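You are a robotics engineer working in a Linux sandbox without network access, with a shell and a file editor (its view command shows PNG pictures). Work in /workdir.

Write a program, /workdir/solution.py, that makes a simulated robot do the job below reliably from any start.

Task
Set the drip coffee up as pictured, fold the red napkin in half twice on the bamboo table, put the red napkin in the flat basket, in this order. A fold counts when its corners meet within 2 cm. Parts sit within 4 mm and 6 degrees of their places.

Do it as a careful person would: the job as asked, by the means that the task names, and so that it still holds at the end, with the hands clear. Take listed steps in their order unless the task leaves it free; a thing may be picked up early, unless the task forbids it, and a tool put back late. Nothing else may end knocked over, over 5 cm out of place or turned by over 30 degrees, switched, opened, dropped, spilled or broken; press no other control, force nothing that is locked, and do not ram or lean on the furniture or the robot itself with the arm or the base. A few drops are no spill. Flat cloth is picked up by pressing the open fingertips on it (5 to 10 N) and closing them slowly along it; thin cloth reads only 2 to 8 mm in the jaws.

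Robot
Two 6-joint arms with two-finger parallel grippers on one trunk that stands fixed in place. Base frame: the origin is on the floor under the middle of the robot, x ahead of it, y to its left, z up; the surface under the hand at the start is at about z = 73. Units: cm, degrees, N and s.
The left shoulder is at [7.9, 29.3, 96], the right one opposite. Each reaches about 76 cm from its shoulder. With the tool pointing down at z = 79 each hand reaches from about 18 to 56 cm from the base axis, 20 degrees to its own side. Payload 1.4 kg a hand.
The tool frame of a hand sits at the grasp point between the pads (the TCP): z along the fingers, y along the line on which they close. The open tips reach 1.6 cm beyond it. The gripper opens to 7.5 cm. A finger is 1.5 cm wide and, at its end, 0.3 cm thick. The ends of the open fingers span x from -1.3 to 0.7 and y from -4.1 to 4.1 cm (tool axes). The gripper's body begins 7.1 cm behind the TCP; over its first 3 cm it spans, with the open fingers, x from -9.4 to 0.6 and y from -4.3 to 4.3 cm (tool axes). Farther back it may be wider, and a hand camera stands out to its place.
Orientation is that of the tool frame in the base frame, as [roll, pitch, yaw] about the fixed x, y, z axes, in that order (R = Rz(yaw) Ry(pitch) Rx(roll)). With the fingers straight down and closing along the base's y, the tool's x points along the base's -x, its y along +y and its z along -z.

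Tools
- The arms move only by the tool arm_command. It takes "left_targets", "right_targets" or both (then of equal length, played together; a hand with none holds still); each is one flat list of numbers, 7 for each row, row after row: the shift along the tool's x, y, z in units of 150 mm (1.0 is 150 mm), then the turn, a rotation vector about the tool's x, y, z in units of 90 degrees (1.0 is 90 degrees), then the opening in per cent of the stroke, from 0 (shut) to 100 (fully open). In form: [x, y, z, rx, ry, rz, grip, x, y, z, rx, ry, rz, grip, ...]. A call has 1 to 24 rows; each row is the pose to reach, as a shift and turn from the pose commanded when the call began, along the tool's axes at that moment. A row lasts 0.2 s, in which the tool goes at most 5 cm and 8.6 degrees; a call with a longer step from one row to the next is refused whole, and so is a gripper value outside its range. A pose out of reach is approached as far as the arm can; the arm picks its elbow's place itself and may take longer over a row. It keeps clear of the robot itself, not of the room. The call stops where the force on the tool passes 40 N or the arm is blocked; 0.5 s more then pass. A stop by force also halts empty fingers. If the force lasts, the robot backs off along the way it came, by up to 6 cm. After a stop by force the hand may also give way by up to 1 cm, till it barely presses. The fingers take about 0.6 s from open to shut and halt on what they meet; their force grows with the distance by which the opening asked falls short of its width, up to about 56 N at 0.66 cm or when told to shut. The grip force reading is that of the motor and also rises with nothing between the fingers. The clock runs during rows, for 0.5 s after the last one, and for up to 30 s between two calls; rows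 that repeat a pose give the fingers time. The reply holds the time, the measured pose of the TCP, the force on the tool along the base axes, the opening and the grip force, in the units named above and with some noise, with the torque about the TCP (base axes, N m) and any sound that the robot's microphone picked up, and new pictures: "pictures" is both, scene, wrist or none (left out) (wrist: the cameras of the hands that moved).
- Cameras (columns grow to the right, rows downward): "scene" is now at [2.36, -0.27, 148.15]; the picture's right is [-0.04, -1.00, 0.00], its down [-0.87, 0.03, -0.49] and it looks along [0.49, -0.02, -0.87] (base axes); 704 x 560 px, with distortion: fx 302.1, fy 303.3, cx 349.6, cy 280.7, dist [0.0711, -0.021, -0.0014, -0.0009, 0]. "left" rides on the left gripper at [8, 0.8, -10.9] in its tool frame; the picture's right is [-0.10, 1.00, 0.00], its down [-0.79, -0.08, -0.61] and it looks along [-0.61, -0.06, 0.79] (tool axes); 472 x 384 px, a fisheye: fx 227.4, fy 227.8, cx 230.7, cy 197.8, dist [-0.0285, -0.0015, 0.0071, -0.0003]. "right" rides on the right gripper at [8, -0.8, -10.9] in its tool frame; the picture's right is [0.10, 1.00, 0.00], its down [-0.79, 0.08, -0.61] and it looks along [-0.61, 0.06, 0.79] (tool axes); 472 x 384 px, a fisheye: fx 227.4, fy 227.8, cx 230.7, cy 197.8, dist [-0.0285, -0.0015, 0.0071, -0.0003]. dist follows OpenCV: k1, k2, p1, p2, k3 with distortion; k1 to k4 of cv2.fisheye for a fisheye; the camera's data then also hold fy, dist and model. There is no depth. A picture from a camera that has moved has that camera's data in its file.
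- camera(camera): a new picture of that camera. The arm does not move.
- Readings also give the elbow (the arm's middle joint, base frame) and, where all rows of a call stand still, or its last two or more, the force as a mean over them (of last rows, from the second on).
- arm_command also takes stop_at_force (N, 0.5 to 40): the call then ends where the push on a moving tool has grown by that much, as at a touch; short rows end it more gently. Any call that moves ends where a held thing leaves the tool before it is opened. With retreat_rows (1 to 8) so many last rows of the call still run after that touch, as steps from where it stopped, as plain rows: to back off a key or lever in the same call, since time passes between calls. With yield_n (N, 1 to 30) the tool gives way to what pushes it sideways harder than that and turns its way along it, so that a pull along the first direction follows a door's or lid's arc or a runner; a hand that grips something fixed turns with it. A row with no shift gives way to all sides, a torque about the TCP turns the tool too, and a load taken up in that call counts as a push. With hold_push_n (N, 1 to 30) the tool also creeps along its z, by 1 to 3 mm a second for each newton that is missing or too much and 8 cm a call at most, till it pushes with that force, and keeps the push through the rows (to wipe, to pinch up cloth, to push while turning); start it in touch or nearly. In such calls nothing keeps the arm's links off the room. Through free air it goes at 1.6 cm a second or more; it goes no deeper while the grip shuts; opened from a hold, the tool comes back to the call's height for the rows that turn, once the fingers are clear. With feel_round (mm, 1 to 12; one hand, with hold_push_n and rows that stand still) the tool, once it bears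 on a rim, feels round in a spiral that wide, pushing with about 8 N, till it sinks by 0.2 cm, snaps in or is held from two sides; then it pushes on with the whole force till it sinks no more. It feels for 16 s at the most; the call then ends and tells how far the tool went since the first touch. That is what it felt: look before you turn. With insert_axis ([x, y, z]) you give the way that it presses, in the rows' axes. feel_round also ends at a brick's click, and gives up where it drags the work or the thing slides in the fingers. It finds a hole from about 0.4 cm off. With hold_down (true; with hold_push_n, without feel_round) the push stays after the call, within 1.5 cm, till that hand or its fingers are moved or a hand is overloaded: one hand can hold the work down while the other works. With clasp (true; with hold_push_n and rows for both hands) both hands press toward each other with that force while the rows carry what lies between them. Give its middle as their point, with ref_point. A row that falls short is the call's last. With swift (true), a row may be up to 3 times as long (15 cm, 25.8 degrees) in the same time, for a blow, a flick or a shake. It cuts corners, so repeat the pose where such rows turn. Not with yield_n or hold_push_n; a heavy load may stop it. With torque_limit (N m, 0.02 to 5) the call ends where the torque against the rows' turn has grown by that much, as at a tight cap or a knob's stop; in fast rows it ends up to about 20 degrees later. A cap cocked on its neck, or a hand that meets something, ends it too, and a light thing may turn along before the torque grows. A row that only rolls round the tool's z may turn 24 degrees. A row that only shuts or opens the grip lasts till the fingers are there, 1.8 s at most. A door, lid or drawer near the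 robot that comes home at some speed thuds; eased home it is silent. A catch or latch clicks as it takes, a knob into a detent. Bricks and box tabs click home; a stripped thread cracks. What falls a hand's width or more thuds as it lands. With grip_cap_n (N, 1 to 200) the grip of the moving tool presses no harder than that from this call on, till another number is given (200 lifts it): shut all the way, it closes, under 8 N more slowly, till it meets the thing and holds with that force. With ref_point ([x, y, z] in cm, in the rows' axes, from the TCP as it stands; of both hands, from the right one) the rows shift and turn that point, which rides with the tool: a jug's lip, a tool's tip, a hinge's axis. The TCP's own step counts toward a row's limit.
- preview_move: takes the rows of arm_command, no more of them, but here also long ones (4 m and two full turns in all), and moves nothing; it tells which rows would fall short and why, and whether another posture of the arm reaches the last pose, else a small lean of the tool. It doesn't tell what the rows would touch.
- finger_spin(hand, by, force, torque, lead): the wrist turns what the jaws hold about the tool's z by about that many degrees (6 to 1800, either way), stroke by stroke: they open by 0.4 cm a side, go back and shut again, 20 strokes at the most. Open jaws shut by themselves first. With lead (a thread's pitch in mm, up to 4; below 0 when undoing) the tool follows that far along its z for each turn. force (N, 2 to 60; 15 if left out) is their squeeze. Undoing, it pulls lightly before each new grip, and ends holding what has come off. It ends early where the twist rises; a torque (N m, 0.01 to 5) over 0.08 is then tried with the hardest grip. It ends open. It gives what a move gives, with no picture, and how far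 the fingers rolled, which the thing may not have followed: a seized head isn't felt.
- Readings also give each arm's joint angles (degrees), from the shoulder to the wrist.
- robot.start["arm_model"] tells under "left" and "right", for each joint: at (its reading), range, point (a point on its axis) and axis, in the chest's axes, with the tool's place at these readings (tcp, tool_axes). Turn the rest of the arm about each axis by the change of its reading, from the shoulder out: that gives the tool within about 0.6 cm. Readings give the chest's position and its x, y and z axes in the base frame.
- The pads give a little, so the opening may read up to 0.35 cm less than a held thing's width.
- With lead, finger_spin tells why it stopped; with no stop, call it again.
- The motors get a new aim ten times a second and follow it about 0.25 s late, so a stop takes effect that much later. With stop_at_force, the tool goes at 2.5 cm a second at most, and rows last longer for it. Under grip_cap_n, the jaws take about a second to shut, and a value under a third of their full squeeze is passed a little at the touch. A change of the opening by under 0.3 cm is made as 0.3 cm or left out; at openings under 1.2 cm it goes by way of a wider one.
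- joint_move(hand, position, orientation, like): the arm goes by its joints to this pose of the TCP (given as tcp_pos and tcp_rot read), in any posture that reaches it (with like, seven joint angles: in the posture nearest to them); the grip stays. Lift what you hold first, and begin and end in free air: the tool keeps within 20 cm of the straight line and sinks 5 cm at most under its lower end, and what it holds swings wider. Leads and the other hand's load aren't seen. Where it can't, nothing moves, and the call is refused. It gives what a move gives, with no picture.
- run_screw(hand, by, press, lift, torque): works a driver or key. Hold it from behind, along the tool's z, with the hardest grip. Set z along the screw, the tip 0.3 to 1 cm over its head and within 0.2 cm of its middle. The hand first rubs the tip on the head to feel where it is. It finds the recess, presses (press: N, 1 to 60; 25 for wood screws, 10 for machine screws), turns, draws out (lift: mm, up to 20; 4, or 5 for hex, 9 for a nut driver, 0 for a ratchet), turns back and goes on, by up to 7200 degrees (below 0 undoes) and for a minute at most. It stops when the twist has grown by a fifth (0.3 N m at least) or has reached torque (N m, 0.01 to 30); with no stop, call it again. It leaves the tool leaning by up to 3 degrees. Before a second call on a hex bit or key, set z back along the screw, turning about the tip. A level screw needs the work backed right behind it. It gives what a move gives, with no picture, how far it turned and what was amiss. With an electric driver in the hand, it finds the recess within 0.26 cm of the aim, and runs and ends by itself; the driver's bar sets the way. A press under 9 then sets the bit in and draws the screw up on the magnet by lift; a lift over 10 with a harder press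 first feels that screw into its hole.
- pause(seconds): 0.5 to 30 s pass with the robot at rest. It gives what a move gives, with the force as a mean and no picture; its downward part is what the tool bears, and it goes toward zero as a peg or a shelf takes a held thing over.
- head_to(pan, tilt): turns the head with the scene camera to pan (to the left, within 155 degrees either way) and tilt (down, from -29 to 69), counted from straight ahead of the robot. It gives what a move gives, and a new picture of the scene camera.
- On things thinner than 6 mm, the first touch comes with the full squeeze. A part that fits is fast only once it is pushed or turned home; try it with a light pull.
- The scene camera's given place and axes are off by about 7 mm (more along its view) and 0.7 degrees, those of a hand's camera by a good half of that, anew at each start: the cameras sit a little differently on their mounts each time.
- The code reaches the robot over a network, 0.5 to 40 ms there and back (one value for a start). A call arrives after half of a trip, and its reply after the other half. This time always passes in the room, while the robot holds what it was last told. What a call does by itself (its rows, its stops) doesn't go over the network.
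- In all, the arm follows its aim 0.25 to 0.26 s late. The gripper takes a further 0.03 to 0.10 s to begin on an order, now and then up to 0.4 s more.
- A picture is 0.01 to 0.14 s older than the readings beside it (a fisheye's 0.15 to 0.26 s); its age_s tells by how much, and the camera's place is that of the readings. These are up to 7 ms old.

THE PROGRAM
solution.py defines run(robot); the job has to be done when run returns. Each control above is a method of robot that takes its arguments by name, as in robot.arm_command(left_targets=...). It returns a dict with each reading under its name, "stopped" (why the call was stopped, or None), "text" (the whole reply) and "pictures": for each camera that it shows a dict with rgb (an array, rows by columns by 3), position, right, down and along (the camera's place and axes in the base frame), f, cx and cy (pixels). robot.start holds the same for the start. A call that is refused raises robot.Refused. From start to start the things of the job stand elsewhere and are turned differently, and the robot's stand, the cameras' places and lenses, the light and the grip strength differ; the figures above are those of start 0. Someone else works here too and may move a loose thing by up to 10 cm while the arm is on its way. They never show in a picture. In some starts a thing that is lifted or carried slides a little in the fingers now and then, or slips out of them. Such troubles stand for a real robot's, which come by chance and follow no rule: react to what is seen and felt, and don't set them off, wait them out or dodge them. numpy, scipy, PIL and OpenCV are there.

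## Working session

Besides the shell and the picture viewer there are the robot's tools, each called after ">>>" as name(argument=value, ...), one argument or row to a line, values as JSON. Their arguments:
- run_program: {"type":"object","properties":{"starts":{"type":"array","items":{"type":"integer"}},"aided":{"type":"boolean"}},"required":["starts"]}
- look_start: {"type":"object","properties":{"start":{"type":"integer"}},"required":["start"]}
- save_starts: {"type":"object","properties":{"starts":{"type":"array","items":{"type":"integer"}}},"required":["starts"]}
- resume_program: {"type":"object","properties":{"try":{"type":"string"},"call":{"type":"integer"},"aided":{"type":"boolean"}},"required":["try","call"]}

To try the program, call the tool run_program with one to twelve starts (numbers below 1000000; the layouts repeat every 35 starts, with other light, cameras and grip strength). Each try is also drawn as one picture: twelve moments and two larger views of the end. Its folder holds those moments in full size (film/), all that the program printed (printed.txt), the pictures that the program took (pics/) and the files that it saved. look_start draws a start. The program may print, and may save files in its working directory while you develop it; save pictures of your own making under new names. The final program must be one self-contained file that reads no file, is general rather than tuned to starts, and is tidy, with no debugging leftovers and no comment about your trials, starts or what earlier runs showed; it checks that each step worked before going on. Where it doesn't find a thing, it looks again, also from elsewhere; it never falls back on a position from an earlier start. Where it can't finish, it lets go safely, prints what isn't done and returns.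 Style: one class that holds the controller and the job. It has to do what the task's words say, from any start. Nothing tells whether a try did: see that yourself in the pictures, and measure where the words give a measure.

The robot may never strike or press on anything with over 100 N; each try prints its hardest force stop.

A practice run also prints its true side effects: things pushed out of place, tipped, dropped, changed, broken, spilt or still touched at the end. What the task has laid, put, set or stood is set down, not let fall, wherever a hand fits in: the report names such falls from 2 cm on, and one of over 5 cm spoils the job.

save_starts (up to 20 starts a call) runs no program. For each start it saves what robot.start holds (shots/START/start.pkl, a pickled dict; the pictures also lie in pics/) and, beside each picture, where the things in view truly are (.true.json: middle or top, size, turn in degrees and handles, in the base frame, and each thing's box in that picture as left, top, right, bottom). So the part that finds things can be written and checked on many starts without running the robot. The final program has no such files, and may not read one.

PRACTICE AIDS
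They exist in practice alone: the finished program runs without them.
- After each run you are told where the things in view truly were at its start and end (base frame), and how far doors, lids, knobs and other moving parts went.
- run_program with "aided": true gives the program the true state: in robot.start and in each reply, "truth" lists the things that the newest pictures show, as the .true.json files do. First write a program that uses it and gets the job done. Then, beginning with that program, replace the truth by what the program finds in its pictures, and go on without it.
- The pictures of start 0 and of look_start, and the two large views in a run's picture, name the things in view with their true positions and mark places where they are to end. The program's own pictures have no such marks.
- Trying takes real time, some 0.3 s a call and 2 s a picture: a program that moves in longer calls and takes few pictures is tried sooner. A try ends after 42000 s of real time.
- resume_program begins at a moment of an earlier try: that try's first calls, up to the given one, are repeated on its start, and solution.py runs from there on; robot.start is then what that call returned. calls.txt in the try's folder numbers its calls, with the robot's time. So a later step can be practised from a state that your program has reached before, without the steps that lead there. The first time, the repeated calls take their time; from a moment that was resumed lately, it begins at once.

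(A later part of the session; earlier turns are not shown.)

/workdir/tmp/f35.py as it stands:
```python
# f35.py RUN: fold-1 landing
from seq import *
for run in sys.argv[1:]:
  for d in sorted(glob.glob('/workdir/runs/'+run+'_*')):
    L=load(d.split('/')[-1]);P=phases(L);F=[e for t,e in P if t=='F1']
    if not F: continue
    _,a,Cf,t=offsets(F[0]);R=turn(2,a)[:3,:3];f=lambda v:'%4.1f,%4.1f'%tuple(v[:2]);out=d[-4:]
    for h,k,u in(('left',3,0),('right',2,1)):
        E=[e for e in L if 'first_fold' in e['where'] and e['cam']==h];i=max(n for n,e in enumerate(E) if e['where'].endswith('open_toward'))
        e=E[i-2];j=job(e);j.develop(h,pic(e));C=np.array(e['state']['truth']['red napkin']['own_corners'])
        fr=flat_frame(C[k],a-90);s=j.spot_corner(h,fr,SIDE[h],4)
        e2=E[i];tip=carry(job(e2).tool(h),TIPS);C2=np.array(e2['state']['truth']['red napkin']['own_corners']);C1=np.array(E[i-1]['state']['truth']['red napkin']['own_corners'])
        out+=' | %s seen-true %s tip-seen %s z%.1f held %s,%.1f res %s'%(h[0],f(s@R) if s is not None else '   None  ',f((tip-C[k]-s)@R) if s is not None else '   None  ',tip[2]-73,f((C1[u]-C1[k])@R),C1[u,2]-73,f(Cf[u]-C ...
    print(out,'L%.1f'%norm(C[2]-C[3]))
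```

```bash
cd /workdir/tmp && python seq.py 049 F1 F2 SW cap cal END | sed 's/{.*}//' | cut -c1-135; grep -H '>>' ../runs/049_*/out.txt | cut -c1-170
```

```text
1085  ['Done.']
   F1  #145 a  9 0-3  0.6,-1.5, 0.1 | 1-2  1.0,-0.3, 0.1
   F2  #181 a 26 c0  0.3, 0.4, 0.0 | c1 -2.0, 0.2, 0.9 | c2 -13.6,-6.7, 1.5 MAX 15.7 xy 15.6
   SW  #186 a100 c0  0.3, 0.2, 0.0 | c1 -2.0, 0.0, 0.9 | c2 -13.8,-6.7, 1.0 MAX 15.8 xy 15.8
   cap #192 a101 c0  0.4, 0.5, 0.0 | c1 -1.9, 0.1, 0.9 | c2 -13.0,-7.2, 1.5 MAX 15.6 xy 15.5
   cal #195 a 97 c0  0.4, 0.6, 0.0 | c1 -1.8,-0.2, 0.9 | c2 -10.8,-8.6, 0.8 MAX 14.4 xy 14.4
   END #198 a 95 c0  0.3, 0.5, 0.0 | c1 -1.8,-0.1, 0.9 | c2 -10.6,-8.9, 0.8 MAX 14.4 xy 14.4
1087  ['the tumbler has been moved', "the fingers did not catch both of the napkin's ", "the fingers did not catch both of the napkin's
   F1  #129 a 14 0-3  0.4,-0.9, 0.0 | 1-2  0.6, 0.4, 0.2
   F2  #145 a 17 0-3  0.4,-0.8, 0.2 | 1-2  0.4, 0.5, 0.6
   F2  #164 a 18 0-3  0.3, 0.1, 0.1 | 1-2  0.4, 0.6, 0.4
   F2  #203 a 23 c0  0.2, 1.1, 0.0 | c1  0.9, 1.7, 0.4 | c2  1.0, 0.6, 0.3 MAX 2.0 xy 1.9
1090  ['Done.']
   F1  #139 a 11 0-3 -0.1,-0.8, 0.2 | 1-2  0.2,-1.2, 0.1
   F2  #175 a 17 c0 -0.0, 0.2, 0.0 | c1  0.4,-0.2, 1.2 | c2 -0.1, 0.9, 0.6 MAX 1.3 xy 1.2
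   SW  #180 a 89 c0 -0.1, 0.3, 0.0 | c1  0.2,-0.2, 1.1 | c2 -0.4, 1.3, 0.6 MAX 1.7 xy 1.6
   cap #186 a 90 c0  0.1, 0.3, 0.1 | c1 -0.3,-0.4, 1.2 | c2 -1.4, 1.0, 0.6 MAX 1.9 xy 1.8
   cal #189 a 98 c0 -0.1, 0.2, 0.0 | c1 -0.7,-0.6, 1.4 | c2 -1.5, 0.7, 0.6 MAX 1.8 xy 1.7
   END #192 a 96 c0 -0.1, 0.2, 0.0 | c1 -0.7,-0.6, 1.3 | c2 -1.3, 0.6, 0.6 MAX 1.7 xy 1.5
1092  ['the tumbler has been moved', 'the phin slipped out of the fingers', '                                              ^']
   F1  #164 a 11 0-3  0.7,-1.3, 0.1 | 1-2  0.9,-0.3, 0.1
   F2  #203 a 10 c0  0.8,-0.2, 0.0 | c1  2.5,-1.6, 0.0 | c2  2.2,-1.4, 0.2 MAX 3.0 xy 3.0
   SW  #208 a 95 c0  0.7,-0.3, 0.0 | c1  2.0,-0.3, 0.0 | c2  1.8,-0.4, 0.7 MAX 2.0 xy 2.0
1094  ['Done.']
   F1  #121 a 14 0-3 -0.7,-0.4, 0.3 | 1-2 -0.4,-1.1, 0.2
   F2  #157 a 18 c0 -0.9, 1.4, 0.1 | c1  0.6,-0.1, 0.8 | c2 -1.1, 2.0, 0.4 MAX 2.8 xy 2.7
   SW  #162 a 86 c0 -0.9, 1.3, 0.1 | c1  0.7,-0.1, 0.7 | c2 -1.2, 2.1, 0.5 MAX 2.9 xy 2.9
   cap #168 a 90 c0 -0.8, 1.5, 0.1 | c1  0.8,-0.1, 0.8 | c2 -1.7, 2.1, 0.0 MAX 3.4 xy 3.3
   cal #171 a 86 c0 -0.8, 1.3, 0.1 | c1  0.6,-0.6, 1.5 | c2 -1.6, 1.7, 0.0 MAX 3.5 xy 3.2
   END #174 a 86 c0 -0.8, 1.3, 0.1 | c1  0.6,-0.5, 1.5 | c2 -1.5, 1.7, 0.0 MAX 3.4 xy 3.0
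1097  ['Done.']
   F1  #110 a 10 0-3  0.6,-1.8, 0.2 | 1-2  0.9,-0.4, 0.1
   F2  #146 a 15 c0  1.0,-0.3, 0.0 | c1  1.4,-0.5, 1.0 | c2  1.2, 0.6, 0.8 MAX 1.8 xy 1.5
   SW  #151 a 95 c0  1.0,-0.3, 0.0 | c1  1.4,-0.5, 1.0 | c2  1.4, 0.5, 1.0 MAX 1.8 xy 1.5
   cap #157 a100 c0  0.9,-0.2, 0.0 | c1  1.1,-0.6, 1.1 | c2  1.0, 0.4, 1.0 MAX 1.7 xy 1.3
   cal #160 a 95 c0  1.1,-0.3, 0.0 | c1  0.4,-0.3, 1.1 | c2 -0.5, 1.0, 0.8 MAX 2.2 xy 2.1
   END #163 a 96 c0  1.0,-0.2, 0.0 | c1  0.4,-0.2, 1.1 | c2 -0.6, 1.2, 0.8 MAX 2.2 xy 2.1
1101  ['the fingers missed the phin', 'Done.']
   F1  #153 a  8 0-3  0.4,-0.7, 0.7 | 1-2  1.1, 0.4, 0.0
   F2  #189 a 10 c0  0.5, 0.6, 0.0 | c1  0.8,-0.0, 0.6 | c2 -0.1,-0.7, 0.6 MAX 1.6 xy 1.5
   SW  #194 a 91 c0  0.4, 0.6, 0.0 | c1  0.8,-0.1, 0.6 | c2 -0.1,-0.5, 0.7 MAX 1.4 xy 1.2
   cap #200 a 97 c0  0.5, 0.6, 0.0 | c1  0.4,-0.0, 0.6 | c2 -0.5,-0.4, 0.7 MAX 1.6 xy 1.4
   cal #203 a 99 c0  0.2, 0.8, 0.0 | c1  0.0, 0.1, 0.5 | c2 -1.1, 0.2, 0.7 MAX 1.6 xy 1.4
   END #206 a 98 c0  0.3, 0.8, 0.0 | c1  0.1, 0.2, 0.5 | c2 -1.0, 0.2, 0.7 MAX 1.6 xy 1.4
1105  ['Done.']
   F1  #126 a  8 0-3  0.2,-1.3, 0.1 | 1-2  1.6,-0.3, 0.1
   F2  #162 a 15 c0  0.7,-0.6, 0.0 | c1  0.3, 0.4, 0.5 | c2  0.7, 0.0, 0.4 MAX 1.2 xy 1.1
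   SW  #167 a 98 c0  0.6,-0.6, 0.0 | c1  0.4, 0.6, 0.4 | c2  0.7, 0.2, 0.5 MAX 1.2 xy 1.2
   cap #173 a100 c0  0.6,-0.6, 0.0 | c1  0.2, 0.6, 0.5 | c2  0.5, 0.2, 0.5 MAX 1.3 xy 1.3
   cal #176 a 90 c0  0.1,-0.6, 0.0 | c1 -0.4, 0.6, 0.5 | c2 -0.2, 0.2, 0.5 MAX 1.4 xy 1.3
   END #179 a 90 c0  0.1,-0.6, 0.0 | c1 -0.4, 0.6, 0.5 | c2 -0.2, 0.3, 0.5 MAX 1.4 xy 1.3
1108  ['                                              ^']
   F1  #184 a 11 0-3  0.7,-1.3, 0.1 | 1-2  1.5, 0.6, 0.0
1113  ['the tea does not sit in its place', 'there is no room to handle the tea', 'there is no room to handle the tea', 'the fingers mi
   F1  #143 a  7 0-3  0.8,-2.0, 0.3 | 1-2  2.1, 0.1, 0.1
   F2  #179 a 20 c0  1.0,-1.1, 0.0 | c1 -0.5,-0.0, 0.6 | c2 -11.7,-7.3, 1.5 MAX 14.2 xy 14.1
   SW  #184 a 99 c0  0.9,-1.1, 0.0 | c1 -0.5, 0.1, 0.5 | c2 -11.8,-7.2, 1.1 MAX 14.2 xy 14.1
   cap #190 a102 c0  1.1,-1.0, 0.0 | c1 -0.3,-0.0, 0.6 | c2 -12.1,-7.8, 1.2 MAX 14.9 xy 14.9
   cal #193 a107 c0  1.5,-1.1, 0.0 | c1 -0.1,-0.2, 0.5 | c2 -9.7,-9.6, 1.4 MAX 14.1 xy 14.0
   END #196 a105 c0  1.5,-1.0, 0.1 | c1 -0.1,-0.3, 0.6 | c2 -9.0,-10.3, 1.2 MAX 14.0 xy 14.0
1116  ['Done.']
   F1  #126 a 12 0-3  0.4,-0.4, 0.8 | 1-2  0.9, 0.9, 0.0
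   F2  #162 a  9 c0 -0.2, 2.2, 0.2 | c1  2.1, 1.3, 0.0 | c2 -0.9, 2.2, 0.5 MAX 3.2 xy 3.1
   SW  #167 a 74 c0 -0.2, 2.2, 0.2 | c1  2.1, 1.3, 0.0 | c2 -1.1, 2.5, 0.3 MAX 3.5 xy 3.4
   cap #173 a 77 c0 -0.2, 2.2, 0.2 | c1  2.1, 1.0, 0.0 | c2 -1.8, 2.0, 0.3 MAX 4.1 xy 4.1
   cal #176 a 89 c0 -0.1, 2.1, 0.1 | c1  1.8, 0.7, 2.4 | c2 -2.0, 1.8, 0.2 MAX 4.5 xy 4.0
   END #179 a 89 c0 -0.1, 2.1, 0.2 | c1  1.8, 0.7, 2.4 | c2 -1.9, 1.8, 0.2 MAX 4.4 xy 3.9
1118  ['Done.']
   F1  #160 a  8 0-3  0.5,-0.9, 0.2 | 1-2  0.8,-0.0, 0.1
   F2  #196 a  6 c0  0.5, 0.1, 0.1 | c1  2.7,-0.5, 0.0 | c2  2.3,-1.2, 0.1 MAX 2.7 xy 2.7
   SW  #201 a 95 c0  0.5, 0.1, 0.1 | c1  2.6,-0.5, 0.0 | c2  2.2,-1.2, 0.2 MAX 2.6 xy 2.6
   cap #207 a 94 c0  0.6, 0.2, 0.1 | c1  2.2,-1.4, 0.0 | c2  0.7,-1.6, 0.4 MAX 2.6 xy 2.6
   cal #210 a 84 c0  0.6, 0.1, 0.1 | c1  1.6,-1.9, 2.4 | c2  0.4,-1.5, 1.5 MAX 3.4 xy 2.4
   END #213 a 84 c0  0.5, 0.0, 0.1 | c1  1.6,-1.9, 2.4 | c2  0.3,-1.4, 1.5 MAX 3.4 xy 2.4
../runs/049_start1085/out.txt:>> Done.
../runs/049_start1087/out.txt:>> the tumbler has been moved
../runs/049_start1087/out.txt:>> the fingers did not catch both of the napkin's layers
../runs/049_start1087/out.txt:>> the fingers did not catch both of the napkin's layers
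../runs/049_start1087/out.txt:>>                                               ^^^^^^^^^^^^^^^^^^^^^^^^^^^^^^
../runs/049_start1090/out.txt:>> Done.
../runs/049_start1092/out.txt:>> the tumbler has been moved
../runs/049_start1092/out.txt:>> the phin slipped out of the fingers
../runs/049_start1092/out.txt:>>                                               ^^^^^^^^^^^^^^^^^^^^^^^^^^^^^^
../runs/049_start1094/out.txt:>> Done.
../runs/049_start1097/out.txt:>> Done.
../runs/049_start1101/out.txt:>> the fingers missed the phin
../runs/049_start1101/out.txt:>> Done.
../runs/049_start1105/out.txt:>> Done.
../runs/049_start1108/out.txt:>>                                               ^^^^^^^^^^^^^^^^^^^^^^^^^^^^^^
../runs/049_start1113/out.txt:>> the tea does not sit in its place
../runs/049_start1113/out.txt:>> there is no room to handle the tea
../runs/049_start1113/out.txt:>> there is no room to handle the tea
../runs/049_start1113/out.txt:>> the fingers missed the tea
../runs/049_start1113/out.txt:>> Done.
../runs/049_start1116/out.txt:>> Done.
../runs/049_start1118/out.txt:>> Done.
```

```bash
cd /workdir/tmp && python f33.py 049; python f35.py 049; cat seq.py
```

```text
1085 tip-seen -2.9,-1.2 seen-c3 -0.4,-0.3 z 1.1 gap 0.17 | c1-tip  0.5, 0.5 1.3 c2-tip -7.6,-9.1 1.7 | pinch tip-c2  0.6,-1.3 s 1.0 | c0  0.3, 0.4 c1 -2.0, 0.2 0.9 c2 -13.6,-6.7 1.5
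1087 tip-seen -2.7,-1.1 seen-c3  0.3, 0.5 z 1.4 gap 0.23 | c1-tip -0.3, 1.0 4.4 c2-tip -0.4,-0.0 4.1 | pinch tip-c2  1.4,-1.0 s 0.6 | c0  0.2, 1.1 c1  0.9, 1.7 0.4 c2  1.0, 0.6 0.3
1090 tip-seen -3.0,-0.8 seen-c3 -0.0, 0.3 z 1.4 gap 0.29 | c1-tip -0.3,-0.7 1.7 c2-tip -0.2, 0.5 1.9 | pinch tip-c2  1.1,-0.6 s 0.1 | c0 -0.0, 0.2 c1  0.4,-0.2 1.2 c2 -0.1, 0.9 0.6
1092 tip-seen -2.7,-1.7 seen-c3  0.3,-0.8 z 1.3 gap 0.17 | c1-tip  0.1, 1.3 2.3 c2-tip  0.2, 1.1 2.2 | pinch tip-c2  0.8,-1.3 s 0.8 | c0  0.8,-0.2 c1  2.5,-1.6 0.0 c2  2.2,-1.4 0.2
1094 tip-seen -2.1,-1.5 seen-c3 -1.0, 0.8 z 1.2 gap 0.20 | c1-tip  0.1,-0.8 3.1 c2-tip  0.2, 1.0 1.9 | pinch tip-c2  0.1,-0.8 s -0.4 | c0 -0.9, 1.4 c1  0.6,-0.1 0.8 c2 -1.1, 2.0 0.4
1097 tip-seen -3.2,-0.9 seen-c3  1.1,-0.6 z 1.3 gap 0.19 | c1-tip -0.3, 0.6 1.4 c2-tip -0.3, 1.2 1.4 | pinch tip-c2  1.3,-1.5 s 0.9 | c0  1.0,-0.3 c1  1.4,-0.5 1.0 c2  1.2, 0.6 0.8
1101 tip-seen -2.5,-1.3 seen-c3  0.0, 1.0 z 1.3 gap 0.19 | c1-tip  0.1, 0.0 2.9 c2-tip  0.0,-0.6 2.7 | pinch tip-c2  1.2,-0.3 s 1.2 | c0  0.5, 0.6 c1  0.8,-0.0 0.6 c2 -0.1,-0.7 0.6
1105 tip-seen -3.0,-1.0 seen-c3 -0.2,-0.0 z 1.2 gap 0.21 | c1-tip  0.9, 0.8 2.7 c2-tip  0.9, 0.4 2.5 | pinch tip-c2  0.5,-1.2 s 1.6 | c0  0.7,-0.6 c1  0.3, 0.4 0.5 c2  0.7, 0.0 0.4
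1113 tip-seen -3.0,-1.2 seen-c3  2.7,-0.2 z 1.3 gap 0.16 | c1-tip -1.5, 0.7 1.9 c2-tip -9.5,-8.0 1.6 | pinch tip-c2  2.4,-1.1 s 2.0 | c0  1.0,-1.1 c1 -0.5,-0.0 0.6 c2 -11.7,-7.3 1.5
1116 tip-seen -2.8,-1.5 seen-c3 -0.7, 2.0 z 1.4 gap 0.21 | c1-tip  0.2, 0.0 3.8 c2-tip  0.2,-0.1 1.9 | pinch tip-c2  0.8,-0.5 s 1.0 | c0 -0.2, 2.2 c1  2.1, 1.3 0.0 c2 -0.9, 2.2 0.5
1118 tip-seen -2.9,-1.4 seen-c3 -0.8,-0.5 z 1.2 gap 0.19 | c1-tip  0.9, 1.2 2.3 c2-tip  0.9, 0.4 2.6 | pinch tip-c2  0.1,-1.8 s 0.8 | c0  0.5, 0.1 c1  2.7,-0.5 0.0 c2  2.3,-1.2 0.1
1085 | l seen-true -1.0,-0.1 tip-seen -1.9,-2.9 z1.8 held  0.2,-3.9,2.0 res  0.6,-1.5 | r seen-true -0.5, 0.6 tip-seen  1.9,-1.8 z2.1 held  1.6,-3.1,1.7 res  1.0,-0.3 L30.2
1087 | l seen-true  0.2,-0.3 tip-seen -2.6,-2.6 z1.7 held  0.2,-4.1,1.9 res  0.4,-0.9 | r seen-true  0.8, 0.4 tip-seen  2.5,-2.0 z2.0 held  1.5,-3.0,2.3 res  0.6, 0.4 L30.3
1090 | l seen-true -2.1, 0.3 tip-seen -1.3,-2.8 z1.5 held -1.1,-4.7,3.3 res -0.1,-0.8 | r seen-true -0.4, 0.2 tip-seen  2.0,-2.2 z1.9 held  1.0,-3.1,2.1 res  0.2,-1.2 L30.3
1092 | l seen-true  0.0,-0.2 tip-seen -1.8,-2.8 z1.9 held  0.1,-4.1,2.0 res  0.7,-1.3 | r seen-true -0.7, 0.2 tip-seen  2.0,-1.6 z2.2 held  1.3,-2.6,1.8 res  0.9,-0.3 L30.4
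1094 | l seen-true -2.7, 0.1 tip-seen -3.0,-3.3 z1.5 held -2.1,-4.8,3.1 res -0.7,-0.4 | r seen-true -0.7, 0.1 tip-seen  1.9,-1.7 z2.1 held  0.9,-2.9,2.1 res -0.4,-1.1 L30.1
1097 | l seen-true -0.6,-0.9 tip-seen -1.8,-2.7 z1.6 held -0.1,-4.5,2.4 res  0.6,-1.8 | r seen-true  0.3,-0.3 tip-seen  1.9,-1.7 z1.9 held  1.7,-2.8,2.0 res  0.9,-0.4 L30.2
1101 | l seen-true -1.1, 0.9 tip-seen -1.6,-2.9 z1.4 held  0.0,-4.7,2.9 res  0.4,-0.7 | r seen-true  0.5, 0.6 tip-seen  2.1,-1.5 z2.2 held  1.5,-2.6,2.0 res  1.1, 0.4 L30.2
1105 | l seen-true -1.2,-0.3 tip-seen -2.0,-2.8 z1.9 held -0.1,-4.4,1.9 res  0.2,-1.3 | r seen-true -0.6, 0.3 tip-seen  2.5,-1.5 z2.3 held  1.6,-3.0,2.4 res  1.6,-0.3 L30.2
1108 | l seen-true -1.3,-0.3 tip-seen -2.1,-2.8 z1.5 held  0.2,-4.5,2.2 res  0.7,-1.3 | r seen-true  0.9, 0.3 tip-seen  2.0,-1.7 z1.9 held  1.8,-2.2,1.6 res  1.5, 0.6 L30.3
1113 | l seen-true  0.7, 0.0 tip-seen -2.3,-2.5 z1.7 held  0.1,-4.2,2.1 res  0.8,-2.0 | r seen-true  1.1, 0.6 tip-seen  2.7,-1.3 z2.3 held  2.5,-2.7,1.9 res  2.1, 0.1 L30.3
1116 | l seen-true -0.3, 0.2 tip-seen -2.2,-2.9 z1.9 held  0.2,-4.7,2.3 res  0.4,-0.4 | r seen-true  0.1,-0.1 tip-seen  2.3,-1.8 z2.2 held  1.1,-3.2,1.9 res  0.9, 0.9 L30.2
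1118 | l seen-true -1.4,-0.4 tip-seen -1.8,-2.8 z1.5 held  0.4,-4.0,2.8 res  0.5,-0.9 | r seen-true -0.4,-0.1 tip-seen  1.7,-1.7 z2.2 held  1.2,-2.8,2.2 res  0.8,-0.0 L30.3
# seq.py RUN [tags]: napkin offsets (relative to corner 3, packet frame) at the end of each phase
from rp import *
def phases(L):
    S=[];last=''
    for e in L:
        t=e['state']['truth'].get('red napkin');w=e['where']
        if not t or t['lies_open']>.9: continue
        if 'survey' in w: tag={'first_fold':'F1','second_fold':'F2','square_up':'SQ','swivel':'SW','draw_into_basket':'END'}.get(last)
        else:
            last=next((n for n in('first_fold','second_fold','square_up','swivel','draw_into_basket') if n in w),last);tag=None
            if last=='second_fold': tag='opn'+e['cam'][0] if w.endswith('open_toward') else 'pre' if w.endswith('smooth>touch') else 'pin'+e['cam'][0] if w.endswith('pinch>rise') else None
            elif last=='square_up': tag='sqp' if w.endswith('pinch>rise') else 'sqo' if w.endswith('square_up>rise') or w.endswith('open_toward') else None
            elif last=='draw_into_basket': tag='cap' if w.endswith('pinch>rise') else 'cal' if w.endswith('basket>lead') else None
        if not tag: continue
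        if S and S[-1][0]==tag: S.pop()
        S.append((tag,e))
    return S
def offsets(e):
    t=e['state']['truth']['red napkin'];C=np.array(t['own_corners']);one=norm(C[0]-C[1])>20
    a=heading(C[3]-C[2]) if one else heading(C.mean(0)-t['centre'])-45;R=turn(2,a)[:3,:3]
    return one,a,(C-C[3])@R,t
if __name__=='__main__':
  for d in sorted(glob.glob('/workdir/runs/'+sys.argv[1]+'*')):
    L=load(d.split('/')[-1]);o=open(d+'/out.txt').read();k=d.split('start')[-1];print(k,o.split('\n')[0][:70],[l[3:50] for l in o.split('\n') if l[:2]=='>>'][:8])
    for tag,e in phases(L):
        if len(sys.argv)>2 and tag not in sys.argv[2:]: continue
        one,a,C,t=offsets(e);f=lambda v:'%4.1f,%4.1f,%4.1f'%tuple(v)
        if one: print('   %-4s#%d a%3.0f 0-3 %s | 1-2 %s'%(tag,e['i'],a,f(C[0]),f(C[1]-C[2])))
        else: print('   %-4s#%d a%3.0f c0 %s | c1 %s | c2 %s MAX %.1f xy %.1f'%(tag,e['i'],a,f(C[0]),f(C[1]),f(C[2]),norm(C[:,None]-C,axis=2).max(),norm(C[:,None,:2]-C[:,:2],axis=2).max()))
```

```bash
cd /workdir/tmp && python seq.py 049 F1 pinl pinr opnr opnl pre F2 | sed 's/{.*}//' | cut -c1-125; cat f33.py; cat f34.py
```

```text
1085  ['Done.']
   F1  #145 a  9 0-3  0.6,-1.5, 0.1 | 1-2  1.0,-0.3, 0.1
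   pinl#151 a  8 0-3  0.5,-1.0, 0.0 | 1-2 -0.1,-1.0, 0.4
   pinr#157 a  6 0-3  0.6,-0.9, 0.0 | 1-2 -0.0,-1.4, 0.4
   opnr#171 a 26 c0  0.3,-0.0, 0.0 | c1 -2.9,-0.4, 1.8 | c2 -13.7,-6.6, 1.6 MAX 15.6 xy 15.5
   opnl#174 a 26 c0  0.3, 0.2, 0.0 | c1 -2.0, 0.1, 1.0 | c2 -13.6,-6.7, 1.6 MAX 15.6 xy 15.5
   pre #177 a 25 c0  0.4, 0.3, 0.0 | c1 -1.9, 0.1, 1.0 | c2 -13.6,-6.7, 1.5 MAX 15.7 xy 15.6
   F2  #181 a 26 c0  0.3, 0.4, 0.0 | c1 -2.0, 0.2, 0.9 | c2 -13.6,-6.7, 1.5 MAX 15.7 xy 15.6
1087  ['the tumbler has been moved', "the fingers did not catch both of the napkin's ", "the fingers did not catch both of th
   F1  #129 a 14 0-3  0.4,-0.9, 0.0 | 1-2  0.6, 0.4, 0.2
   pinl#135 a 19 0-3  0.4,-0.8, 0.2 | 1-2 -0.8, 1.0, 1.2
   opnl#136 a 20 0-3  0.4,-0.8, 0.2 | 1-2  0.0, 0.9, 0.4
   pre #141 a 16 0-3  0.4,-0.7, 0.2 | 1-2  0.4, 0.5,-0.1
   F2  #145 a 17 0-3  0.4,-0.8, 0.2 | 1-2  0.4, 0.5, 0.6
   pinl#154 a 20 0-3  0.4,-0.0, 0.1 | 1-2 -0.3, 0.5, 0.9
   opnl#155 a 20 0-3  0.4,-0.0, 0.1 | 1-2 -0.2, 0.3, 0.5
   pre #160 a 18 0-3  0.4,-0.0, 0.1 | 1-2  0.3, 0.5, 0.3
   F2  #164 a 18 0-3  0.3, 0.1, 0.1 | 1-2  0.4, 0.6, 0.4
   pinl#173 a 20 0-3  0.1, 0.8, 0.0 | 1-2  0.0, 0.9, 0.4
   pinr#179 a 12 0-3  0.1, 0.8, 0.0 | 1-2  0.1, 0.9,-0.4
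   opnr#193 a 28 c0  0.4, 0.9, 0.0 | c1 -2.8, 0.9, 4.7 | c2 -3.1,-0.1, 4.4 MAX 5.7 xy 3.6
   opnl#196 a 22 c0  0.2, 1.1, 0.0 | c1 -0.5, 0.7, 3.5 | c2 -0.4,-0.2, 3.4 MAX 3.7 xy 1.4
   pre #199 a 21 c0  0.2, 1.1, 0.0 | c1  0.8, 1.6, 0.4 | c2  1.0, 0.3, 0.6 MAX 1.9 xy 1.8
   F2  #203 a 23 c0  0.2, 1.1, 0.0 | c1  0.9, 1.7, 0.4 | c2  1.0, 0.6, 0.3 MAX 2.0 xy 1.9
1090  ['Done.']
   F1  #139 a 11 0-3 -0.1,-0.8, 0.2 | 1-2  0.2,-1.2, 0.1
   pinl#145 a 12 0-3 -0.1,-0.5, 0.1 | 1-2 -0.0,-1.1,-0.2
   pinr#151 a 11 0-3 -0.1,-0.5, 0.1 | 1-2  0.0,-1.0, 0.7
   opnr#165 a 23 c0  0.0, 0.0, 0.0 | c1 -3.5,-0.5, 2.1 | c2 -3.2, 0.7, 2.2 MAX 4.1 xy 3.5
   opnl#168 a 18 c0 -0.0, 0.2, 0.0 | c1 -0.7,-0.5, 1.7 | c2 -0.5, 0.5, 1.4 MAX 2.0 xy 1.0
   pre #171 a 18 c0 -0.0, 0.2, 0.0 | c1 -0.7,-0.4, 1.7 | c2 -0.5, 0.5, 1.4 MAX 1.9 xy 0.9
   F2  #175 a 17 c0 -0.0, 0.2, 0.0 | c1  0.4,-0.2, 1.2 | c2 -0.1, 0.9, 0.6 MAX 1.3 xy 1.2
1092  ['the tumbler has been moved', 'the phin slipped out of the fingers', '                                              ^'
   F1  #164 a 11 0-3  0.7,-1.3, 0.1 | 1-2  0.9,-0.3, 0.1
   pinl#173 a 11 0-3  0.6,-1.2, 0.1 | 1-2  0.0, 0.2, 0.1
   pinr#179 a  9 0-3  0.5,-1.2, 0.1 | 1-2 -0.1, 0.3, 0.0
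   opnr#193 a 21 c0  0.7,-0.5, 0.1 | c1 -2.6,-0.4, 2.6 | c2 -2.7,-0.7, 2.5 MAX 4.2 xy 3.4
   opnl#196 a 16 c0  0.7,-0.4, 0.0 | c1  0.3,-1.3, 2.5 | c2 -1.7,-1.2, 3.2 MAX 4.1 xy 2.5
   pre #199 a 12 c0  0.7,-0.4, 0.0 | c1  2.1,-2.1, 0.4 | c2 -1.5,-1.1, 3.0 MAX 4.5 xy 3.7
   F2  #203 a 10 c0  0.8,-0.2, 0.0 | c1  2.5,-1.6, 0.0 | c2  2.2,-1.4, 0.2 MAX 3.0 xy 3.0
1094  ['Done.']
   F1  #121 a 14 0-3 -0.7,-0.4, 0.3 | 1-2 -0.4,-1.1, 0.2
   pinl#127 a 15 0-3 -0.5,-0.5, 0.3 | 1-2 -0.2,-1.8, 1.1
   pinr#133 a 14 0-3 -0.6,-0.5, 0.3 | 1-2 -0.1,-0.8, 2.0
   opnr#147 a 20 c0 -0.8, 1.2, 0.0 | c1 -3.7,-1.8, 3.6 | c2 -3.4,-0.1, 2.3 MAX 5.5 xy 4.1
   opnl#150 a 20 c0 -0.9, 1.4, 0.0 | c1 -1.4,-1.1, 2.8 | c2 -1.8, 1.9, 2.0 MAX 3.8 xy 3.0
   pre #153 a 17 c0 -0.8, 1.4, 0.0 | c1  0.3,-0.4, 1.1 | c2 -1.2, 2.0, 0.6 MAX 2.9 xy 2.8
   F2  #157 a 18 c0 -0.9, 1.4, 0.1 | c1  0.6,-0.1, 0.8 | c2 -1.1, 2.0, 0.4 MAX 2.8 xy 2.7
1097  ['Done.']
   F1  #110 a 10 0-3  0.6,-1.8, 0.2 | 1-2  0.9,-0.4, 0.1
   pinl#116 a 10 0-3  0.7,-1.4, 0.2 | 1-2 -0.0,-0.6, 0.0
   pinr#122 a  9 0-3  0.6,-1.3, 0.2 | 1-2 -0.1,-0.5, 0.4
   opnr#136 a 20 c0  1.0,-0.6, 0.0 | c1 -2.4,-0.5, 1.8 | c2 -2.3, 0.1, 1.8 MAX 3.8 xy 3.4
   opnl#139 a 16 c0  1.0,-0.4, 0.2 | c1 -0.4,-1.3, 2.3 | c2 -2.3,-0.9, 1.5 MAX 3.6 xy 3.4
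   pre #142 a 15 c0  1.0,-0.3, 0.0 | c1  0.8,-0.9, 1.2 | c2 -0.8,-0.4, 2.2 MAX 2.8 xy 1.8
   F2  #146 a 15 c0  1.0,-0.3, 0.0 | c1  1.4,-0.5, 1.0 | c2  1.2, 0.6, 0.8 MAX 1.8 xy 1.5
1101  ['the fingers missed the phin', 'Done.']
   F1  #153 a  8 0-3  0.4,-0.7, 0.7 | 1-2  1.1, 0.4, 0.0
   pinl#159 a  9 0-3  0.6,-0.4, 0.5 | 1-2 -0.0, 0.6, 0.2
   pinr#165 a  7 0-3  0.5,-0.5, 0.4 | 1-2  0.1, 0.7,-0.2
   opnr#179 a 14 c0  0.6, 0.0, 0.1 | c1 -2.3,-0.2, 3.2 | c2 -2.5,-0.8, 2.9 MAX 4.3 xy 3.2
   opnl#182 a 11 c0  0.5, 0.5, 0.1 | c1 -0.1,-0.4, 2.6 | c2 -1.0,-0.9, 2.1 MAX 2.9 xy 2.1
   pre #185 a  9 c0  0.5, 0.5, 0.0 | c1  0.8,-0.0, 0.6 | c2 -0.5,-1.0, 1.4 MAX 2.3 xy 1.8
   F2  #189 a 10 c0  0.5, 0.6, 0.0 | c1  0.8,-0.0, 0.6 | c2 -0.1,-0.7, 0.6 MAX 1.6 xy 1.5
1105  ['Done.']
   F1  #126 a  8 0-3  0.2,-1.3, 0.1 | 1-2  1.6,-0.3, 0.1
   pinl#132 a  9 0-3  0.6,-1.4, 0.1 | 1-2 -0.0, 0.4, 0.1
   pinr#138 a  7 0-3  0.6,-1.5, 0.1 | 1-2  0.0, 0.4,-0.1
   opnr#152 a 18 c0  0.6,-0.9, 0.0 | c1 -2.1,-0.1, 3.2 | c2 -2.3,-0.5, 3.1 MAX 4.3 xy 2.9
   opnl#155 a 14 c0  0.7,-0.7, 0.0 | c1  0.4, 0.3, 0.4 | c2 -0.1,-0.2, 1.8 MAX 2.1 xy 1.1
   pre #158 a 14 c0  0.7,-0.7, 0.0 | c1  0.4, 0.3, 0.4 | c2 -0.0,-0.2, 1.7 MAX 1.9 xy 1.0
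   F2  #162 a 15 c0  0.7,-0.6, 0.0 | c1  0.3, 0.4, 0.5 | c2  0.7, 0.0, 0.4 MAX 1.2 xy 1.1
1108  ['                                              ^']
   F1  #184 a 11 0-3  0.7,-1.3, 0.1 | 1-2  1.5, 0.6, 0.0
   pinl#190 a 13 0-3  0.7,-1.3, 0.1 | 1-2  0.1, 0.9, 0.3
   pinr#196 a 11 0-3  0.7,-1.4, 0.1 | 1-2  0.1, 0.9,-0.3
   opnr#210 a 15 c0  1.0,-0.6, 0.0 | c1 -2.3,-0.3, 3.4 | c2 -2.4,-1.2, 3.1 MAX 4.7 xy 3.4
   opnl#213 a 12 c0  1.0,-0.5, 0.0 | c1  0.4,-0.6, 2.7 | c2 -2.3,-1.7, 2.9 MAX 4.5 xy 3.5
   pre #216 a  7 c0  1.0,-0.3, 0.0 | c1  1.6,-0.2, 0.6 | c2  1.0,-1.3, 0.3 MAX 1.7 xy 1.7
1113  ['the tea does not sit in its place', 'there is no room to handle the tea', 'there is no room to handle the tea', 'the 
   F1  #143 a  7 0-3  0.8,-2.0, 0.3 | 1-2  2.1, 0.1, 0.1
   pinl#149 a  7 0-3  1.1,-2.0, 0.1 | 1-2  1.1, 0.5, 1.4
   pinr#155 a  5 0-3  0.9,-2.0, 0.1 | 1-2  3.0, 0.6,-0.1
   opnr#169 a 23 c0  1.1,-1.6, 0.0 | c1 -2.0,-0.2, 2.4 | c2 -11.9,-6.4, 1.5 MAX 13.9 xy 13.9
   opnl#172 a 21 c0  1.0,-1.2, 0.0 | c1 -0.5,-0.1, 0.3 | c2 -11.6,-6.9, 1.4 MAX 14.0 xy 13.9
   pre #175 a 21 c0  1.0,-1.1, 0.0 | c1 -0.5,-0.1, 0.3 | c2 -11.6,-6.6, 1.8 MAX 13.8 xy 13.7
   F2  #179 a 20 c0  1.0,-1.1, 0.0 | c1 -0.5,-0.0, 0.6 | c2 -11.7,-7.3, 1.5 MAX 14.2 xy 14.1
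1116  ['Done.']
   F1  #126 a 12 0-3  0.4,-0.4, 0.8 | 1-2  0.9, 0.9, 0.0
   pinl#132 a 13 0-3 -0.2, 1.3, 0.1 | 1-2 -0.2, 0.0, 2.0
   pinr#138 a 12 0-3 -0.3, 1.6, 0.0 | 1-2  0.1, 1.2, 1.6
   opnr#152 a 12 c0 -0.1, 2.1, 0.0 | c1 -3.2, 0.3, 4.3 | c2 -3.2, 0.2, 2.4 MAX 5.6 xy 3.7
   opnl#155 a  9 c0 -0.1, 2.0, 0.1 | c1 -0.3, 0.7, 3.7 | c2 -2.8,-0.2, 2.7 MAX 4.3 xy 3.5
   pre #158 a  8 c0 -0.2, 2.1, 0.2 | c1  1.7, 1.2, 0.0 | c2 -0.9, 1.7, 0.9 MAX 2.8 xy 2.6
   F2  #162 a  9 c0 -0.2, 2.2, 0.2 | c1  2.1, 1.3, 0.0 | c2 -0.9, 2.2, 0.5 MAX 3.2 xy 3.1
1118  ['Done.']
   F1  #160 a  8 0-3  0.5,-0.9, 0.2 | 1-2  0.8,-0.0, 0.1
   pinl#166 a 10 0-3  0.6,-0.8, 0.2 | 1-2  0.1, 0.8,-0.3
   pinr#172 a  8 0-3  0.5,-0.8, 0.2 | 1-2  0.1, 0.4,-0.7
   opnr#186 a 15 c0  0.5,-0.0, 0.2 | c1 -2.7,-0.3, 2.8 | c2 -2.8,-1.2, 3.1 MAX 4.6 xy 3.5
   opnl#189 a 12 c0  0.5,-0.0, 0.2 | c1 -0.4,-1.2, 3.4 | c2 -3.3,-1.7, 2.1 MAX 4.6 xy 4.2
   pre #192 a  6 c0  0.5, 0.0, 0.0 | c1  2.4,-0.5, 0.0 | c2  1.7,-1.6, 0.5 MAX 2.4 xy 2.4
   F2  #196 a  6 c0  0.5, 0.1, 0.1 | c1  2.7,-0.5, 0.0 | c2  2.3,-1.2, 0.1 MAX 2.7 xy 2.7
# f33.py RUN: fold-2 landing: hand vs seen corner, held spot, result
from seq import *
import re
for run in sys.argv[1:]:
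  for d in sorted(glob.glob('/workdir/runs/'+run+'_*')):
    L=load(d.split('/')[-1]);P=phases(L);F=[e for t,e in P if t=='F2' and not offsets(e)[0]]
    if not F: continue
    E=[e for e in L if 'second_fold' in e['where'] and e['cam']=='left'];i=max(n for n,e in enumerate(E) if e['where'].endswith('open_toward'))
    e=E[i-1];j=job(e);j.develop('left',pic(e));t=e['state']['truth']['red napkin'];C=np.array(t['own_corners'])
    pl=[x for t_,x in P if t_=='pinl'][-1];a=offsets(pl)[1];R=turn(2,a)[:3,:3]
    tip=carry(j.tool('left'),TIPS);fr=flat_frame(tip+2.8*R[:,0]+1.0*R[:,1],a+180);s=j.spot_corner('left',fr,1,3)
    seen=None if s is None else fr[:3,3]+s
    pr=[x for x in E if x['where'].endswith('pressed>pressed')][-1];jp=job(pr);Cp=np.array(pr['state']['truth']['red napkin']['own_corners'])
    o=open(d+'/out.txt').read();m=re.findall(r'@ pressed l obs %d miss \[(.*?)\]'%pr['i'],o)
    _,_,Cf,_=offsets(F[-1]);f=lambda v:'%4.1f,%4.1f'%tuple(v[:2])
    print(d[-4:],'tip-seen',f((tip-seen)@R) if seen is not None else '   None  ','seen-c3',f((seen-C[3])@R) if seen is not None else '   None  ','z %.1f'%(tip[2]-73),'gap %.2f'%j.reading['left_finger_gap'],'| c1-tip',f((C[1]-tip)@R),'%.1f'%(C[1,2]-73),'c2-tip',f((C[2]-tip)@R),'%.1f'%(C[2,2]-73),'| pinch tip-c2',f((carry(jp.tool('left'),TIPS)-Cp[2])@R),'s %.1f'%((Cp[1]-Cp[2])@R)[0],'| c0',f(Cf[0]),'c1',f(Cf[1]),'%.1f'%Cf[1,2],'c2',f(Cf[2]),'%.1f'%Cf[2,2])
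from seq import *
for k in sys.argv[1:]:
    L=load(k.replace('_','_start'));P=phases(L);pl=[x for t_,x in P if t_=='pinl'][-1];R=turn(2,offsets(pl)[1])[:3,:3]
    E=[e for e in L if 'second_fold' in e['where'] and e['cam']=='left'];i=max(n for n,e in enumerate(E) if e['where'].endswith('open_toward'))
    c=np.array(E[i-1]['state']['truth']['red napkin']['own_corners'])[3];print(k);f=lambda v:'%5.1f,%4.1f'%tuple(v[:2])
    for e in E[i-5:i+1]:
        j=job(e);j.develop('left',pic(e));C=np.array(e['state']['truth']['red napkin']['own_corners']);tip=carry(j.tool('left'),TIPS)
        fr=flat_frame(C[3],heading(R[:2,0])+180);s=j.spot_corner('left',fr,1,4)
        print('  ',e['i'],e['where'][-8:],'tip',f((tip-c)@R),'%.1f'%(tip[2]-73),'c3',f((C[3]-c)@R),'c1',f((C[1]-c)@R),'seen',f((fr[:3,3]+s-c)@R) if s is not None else None)
```

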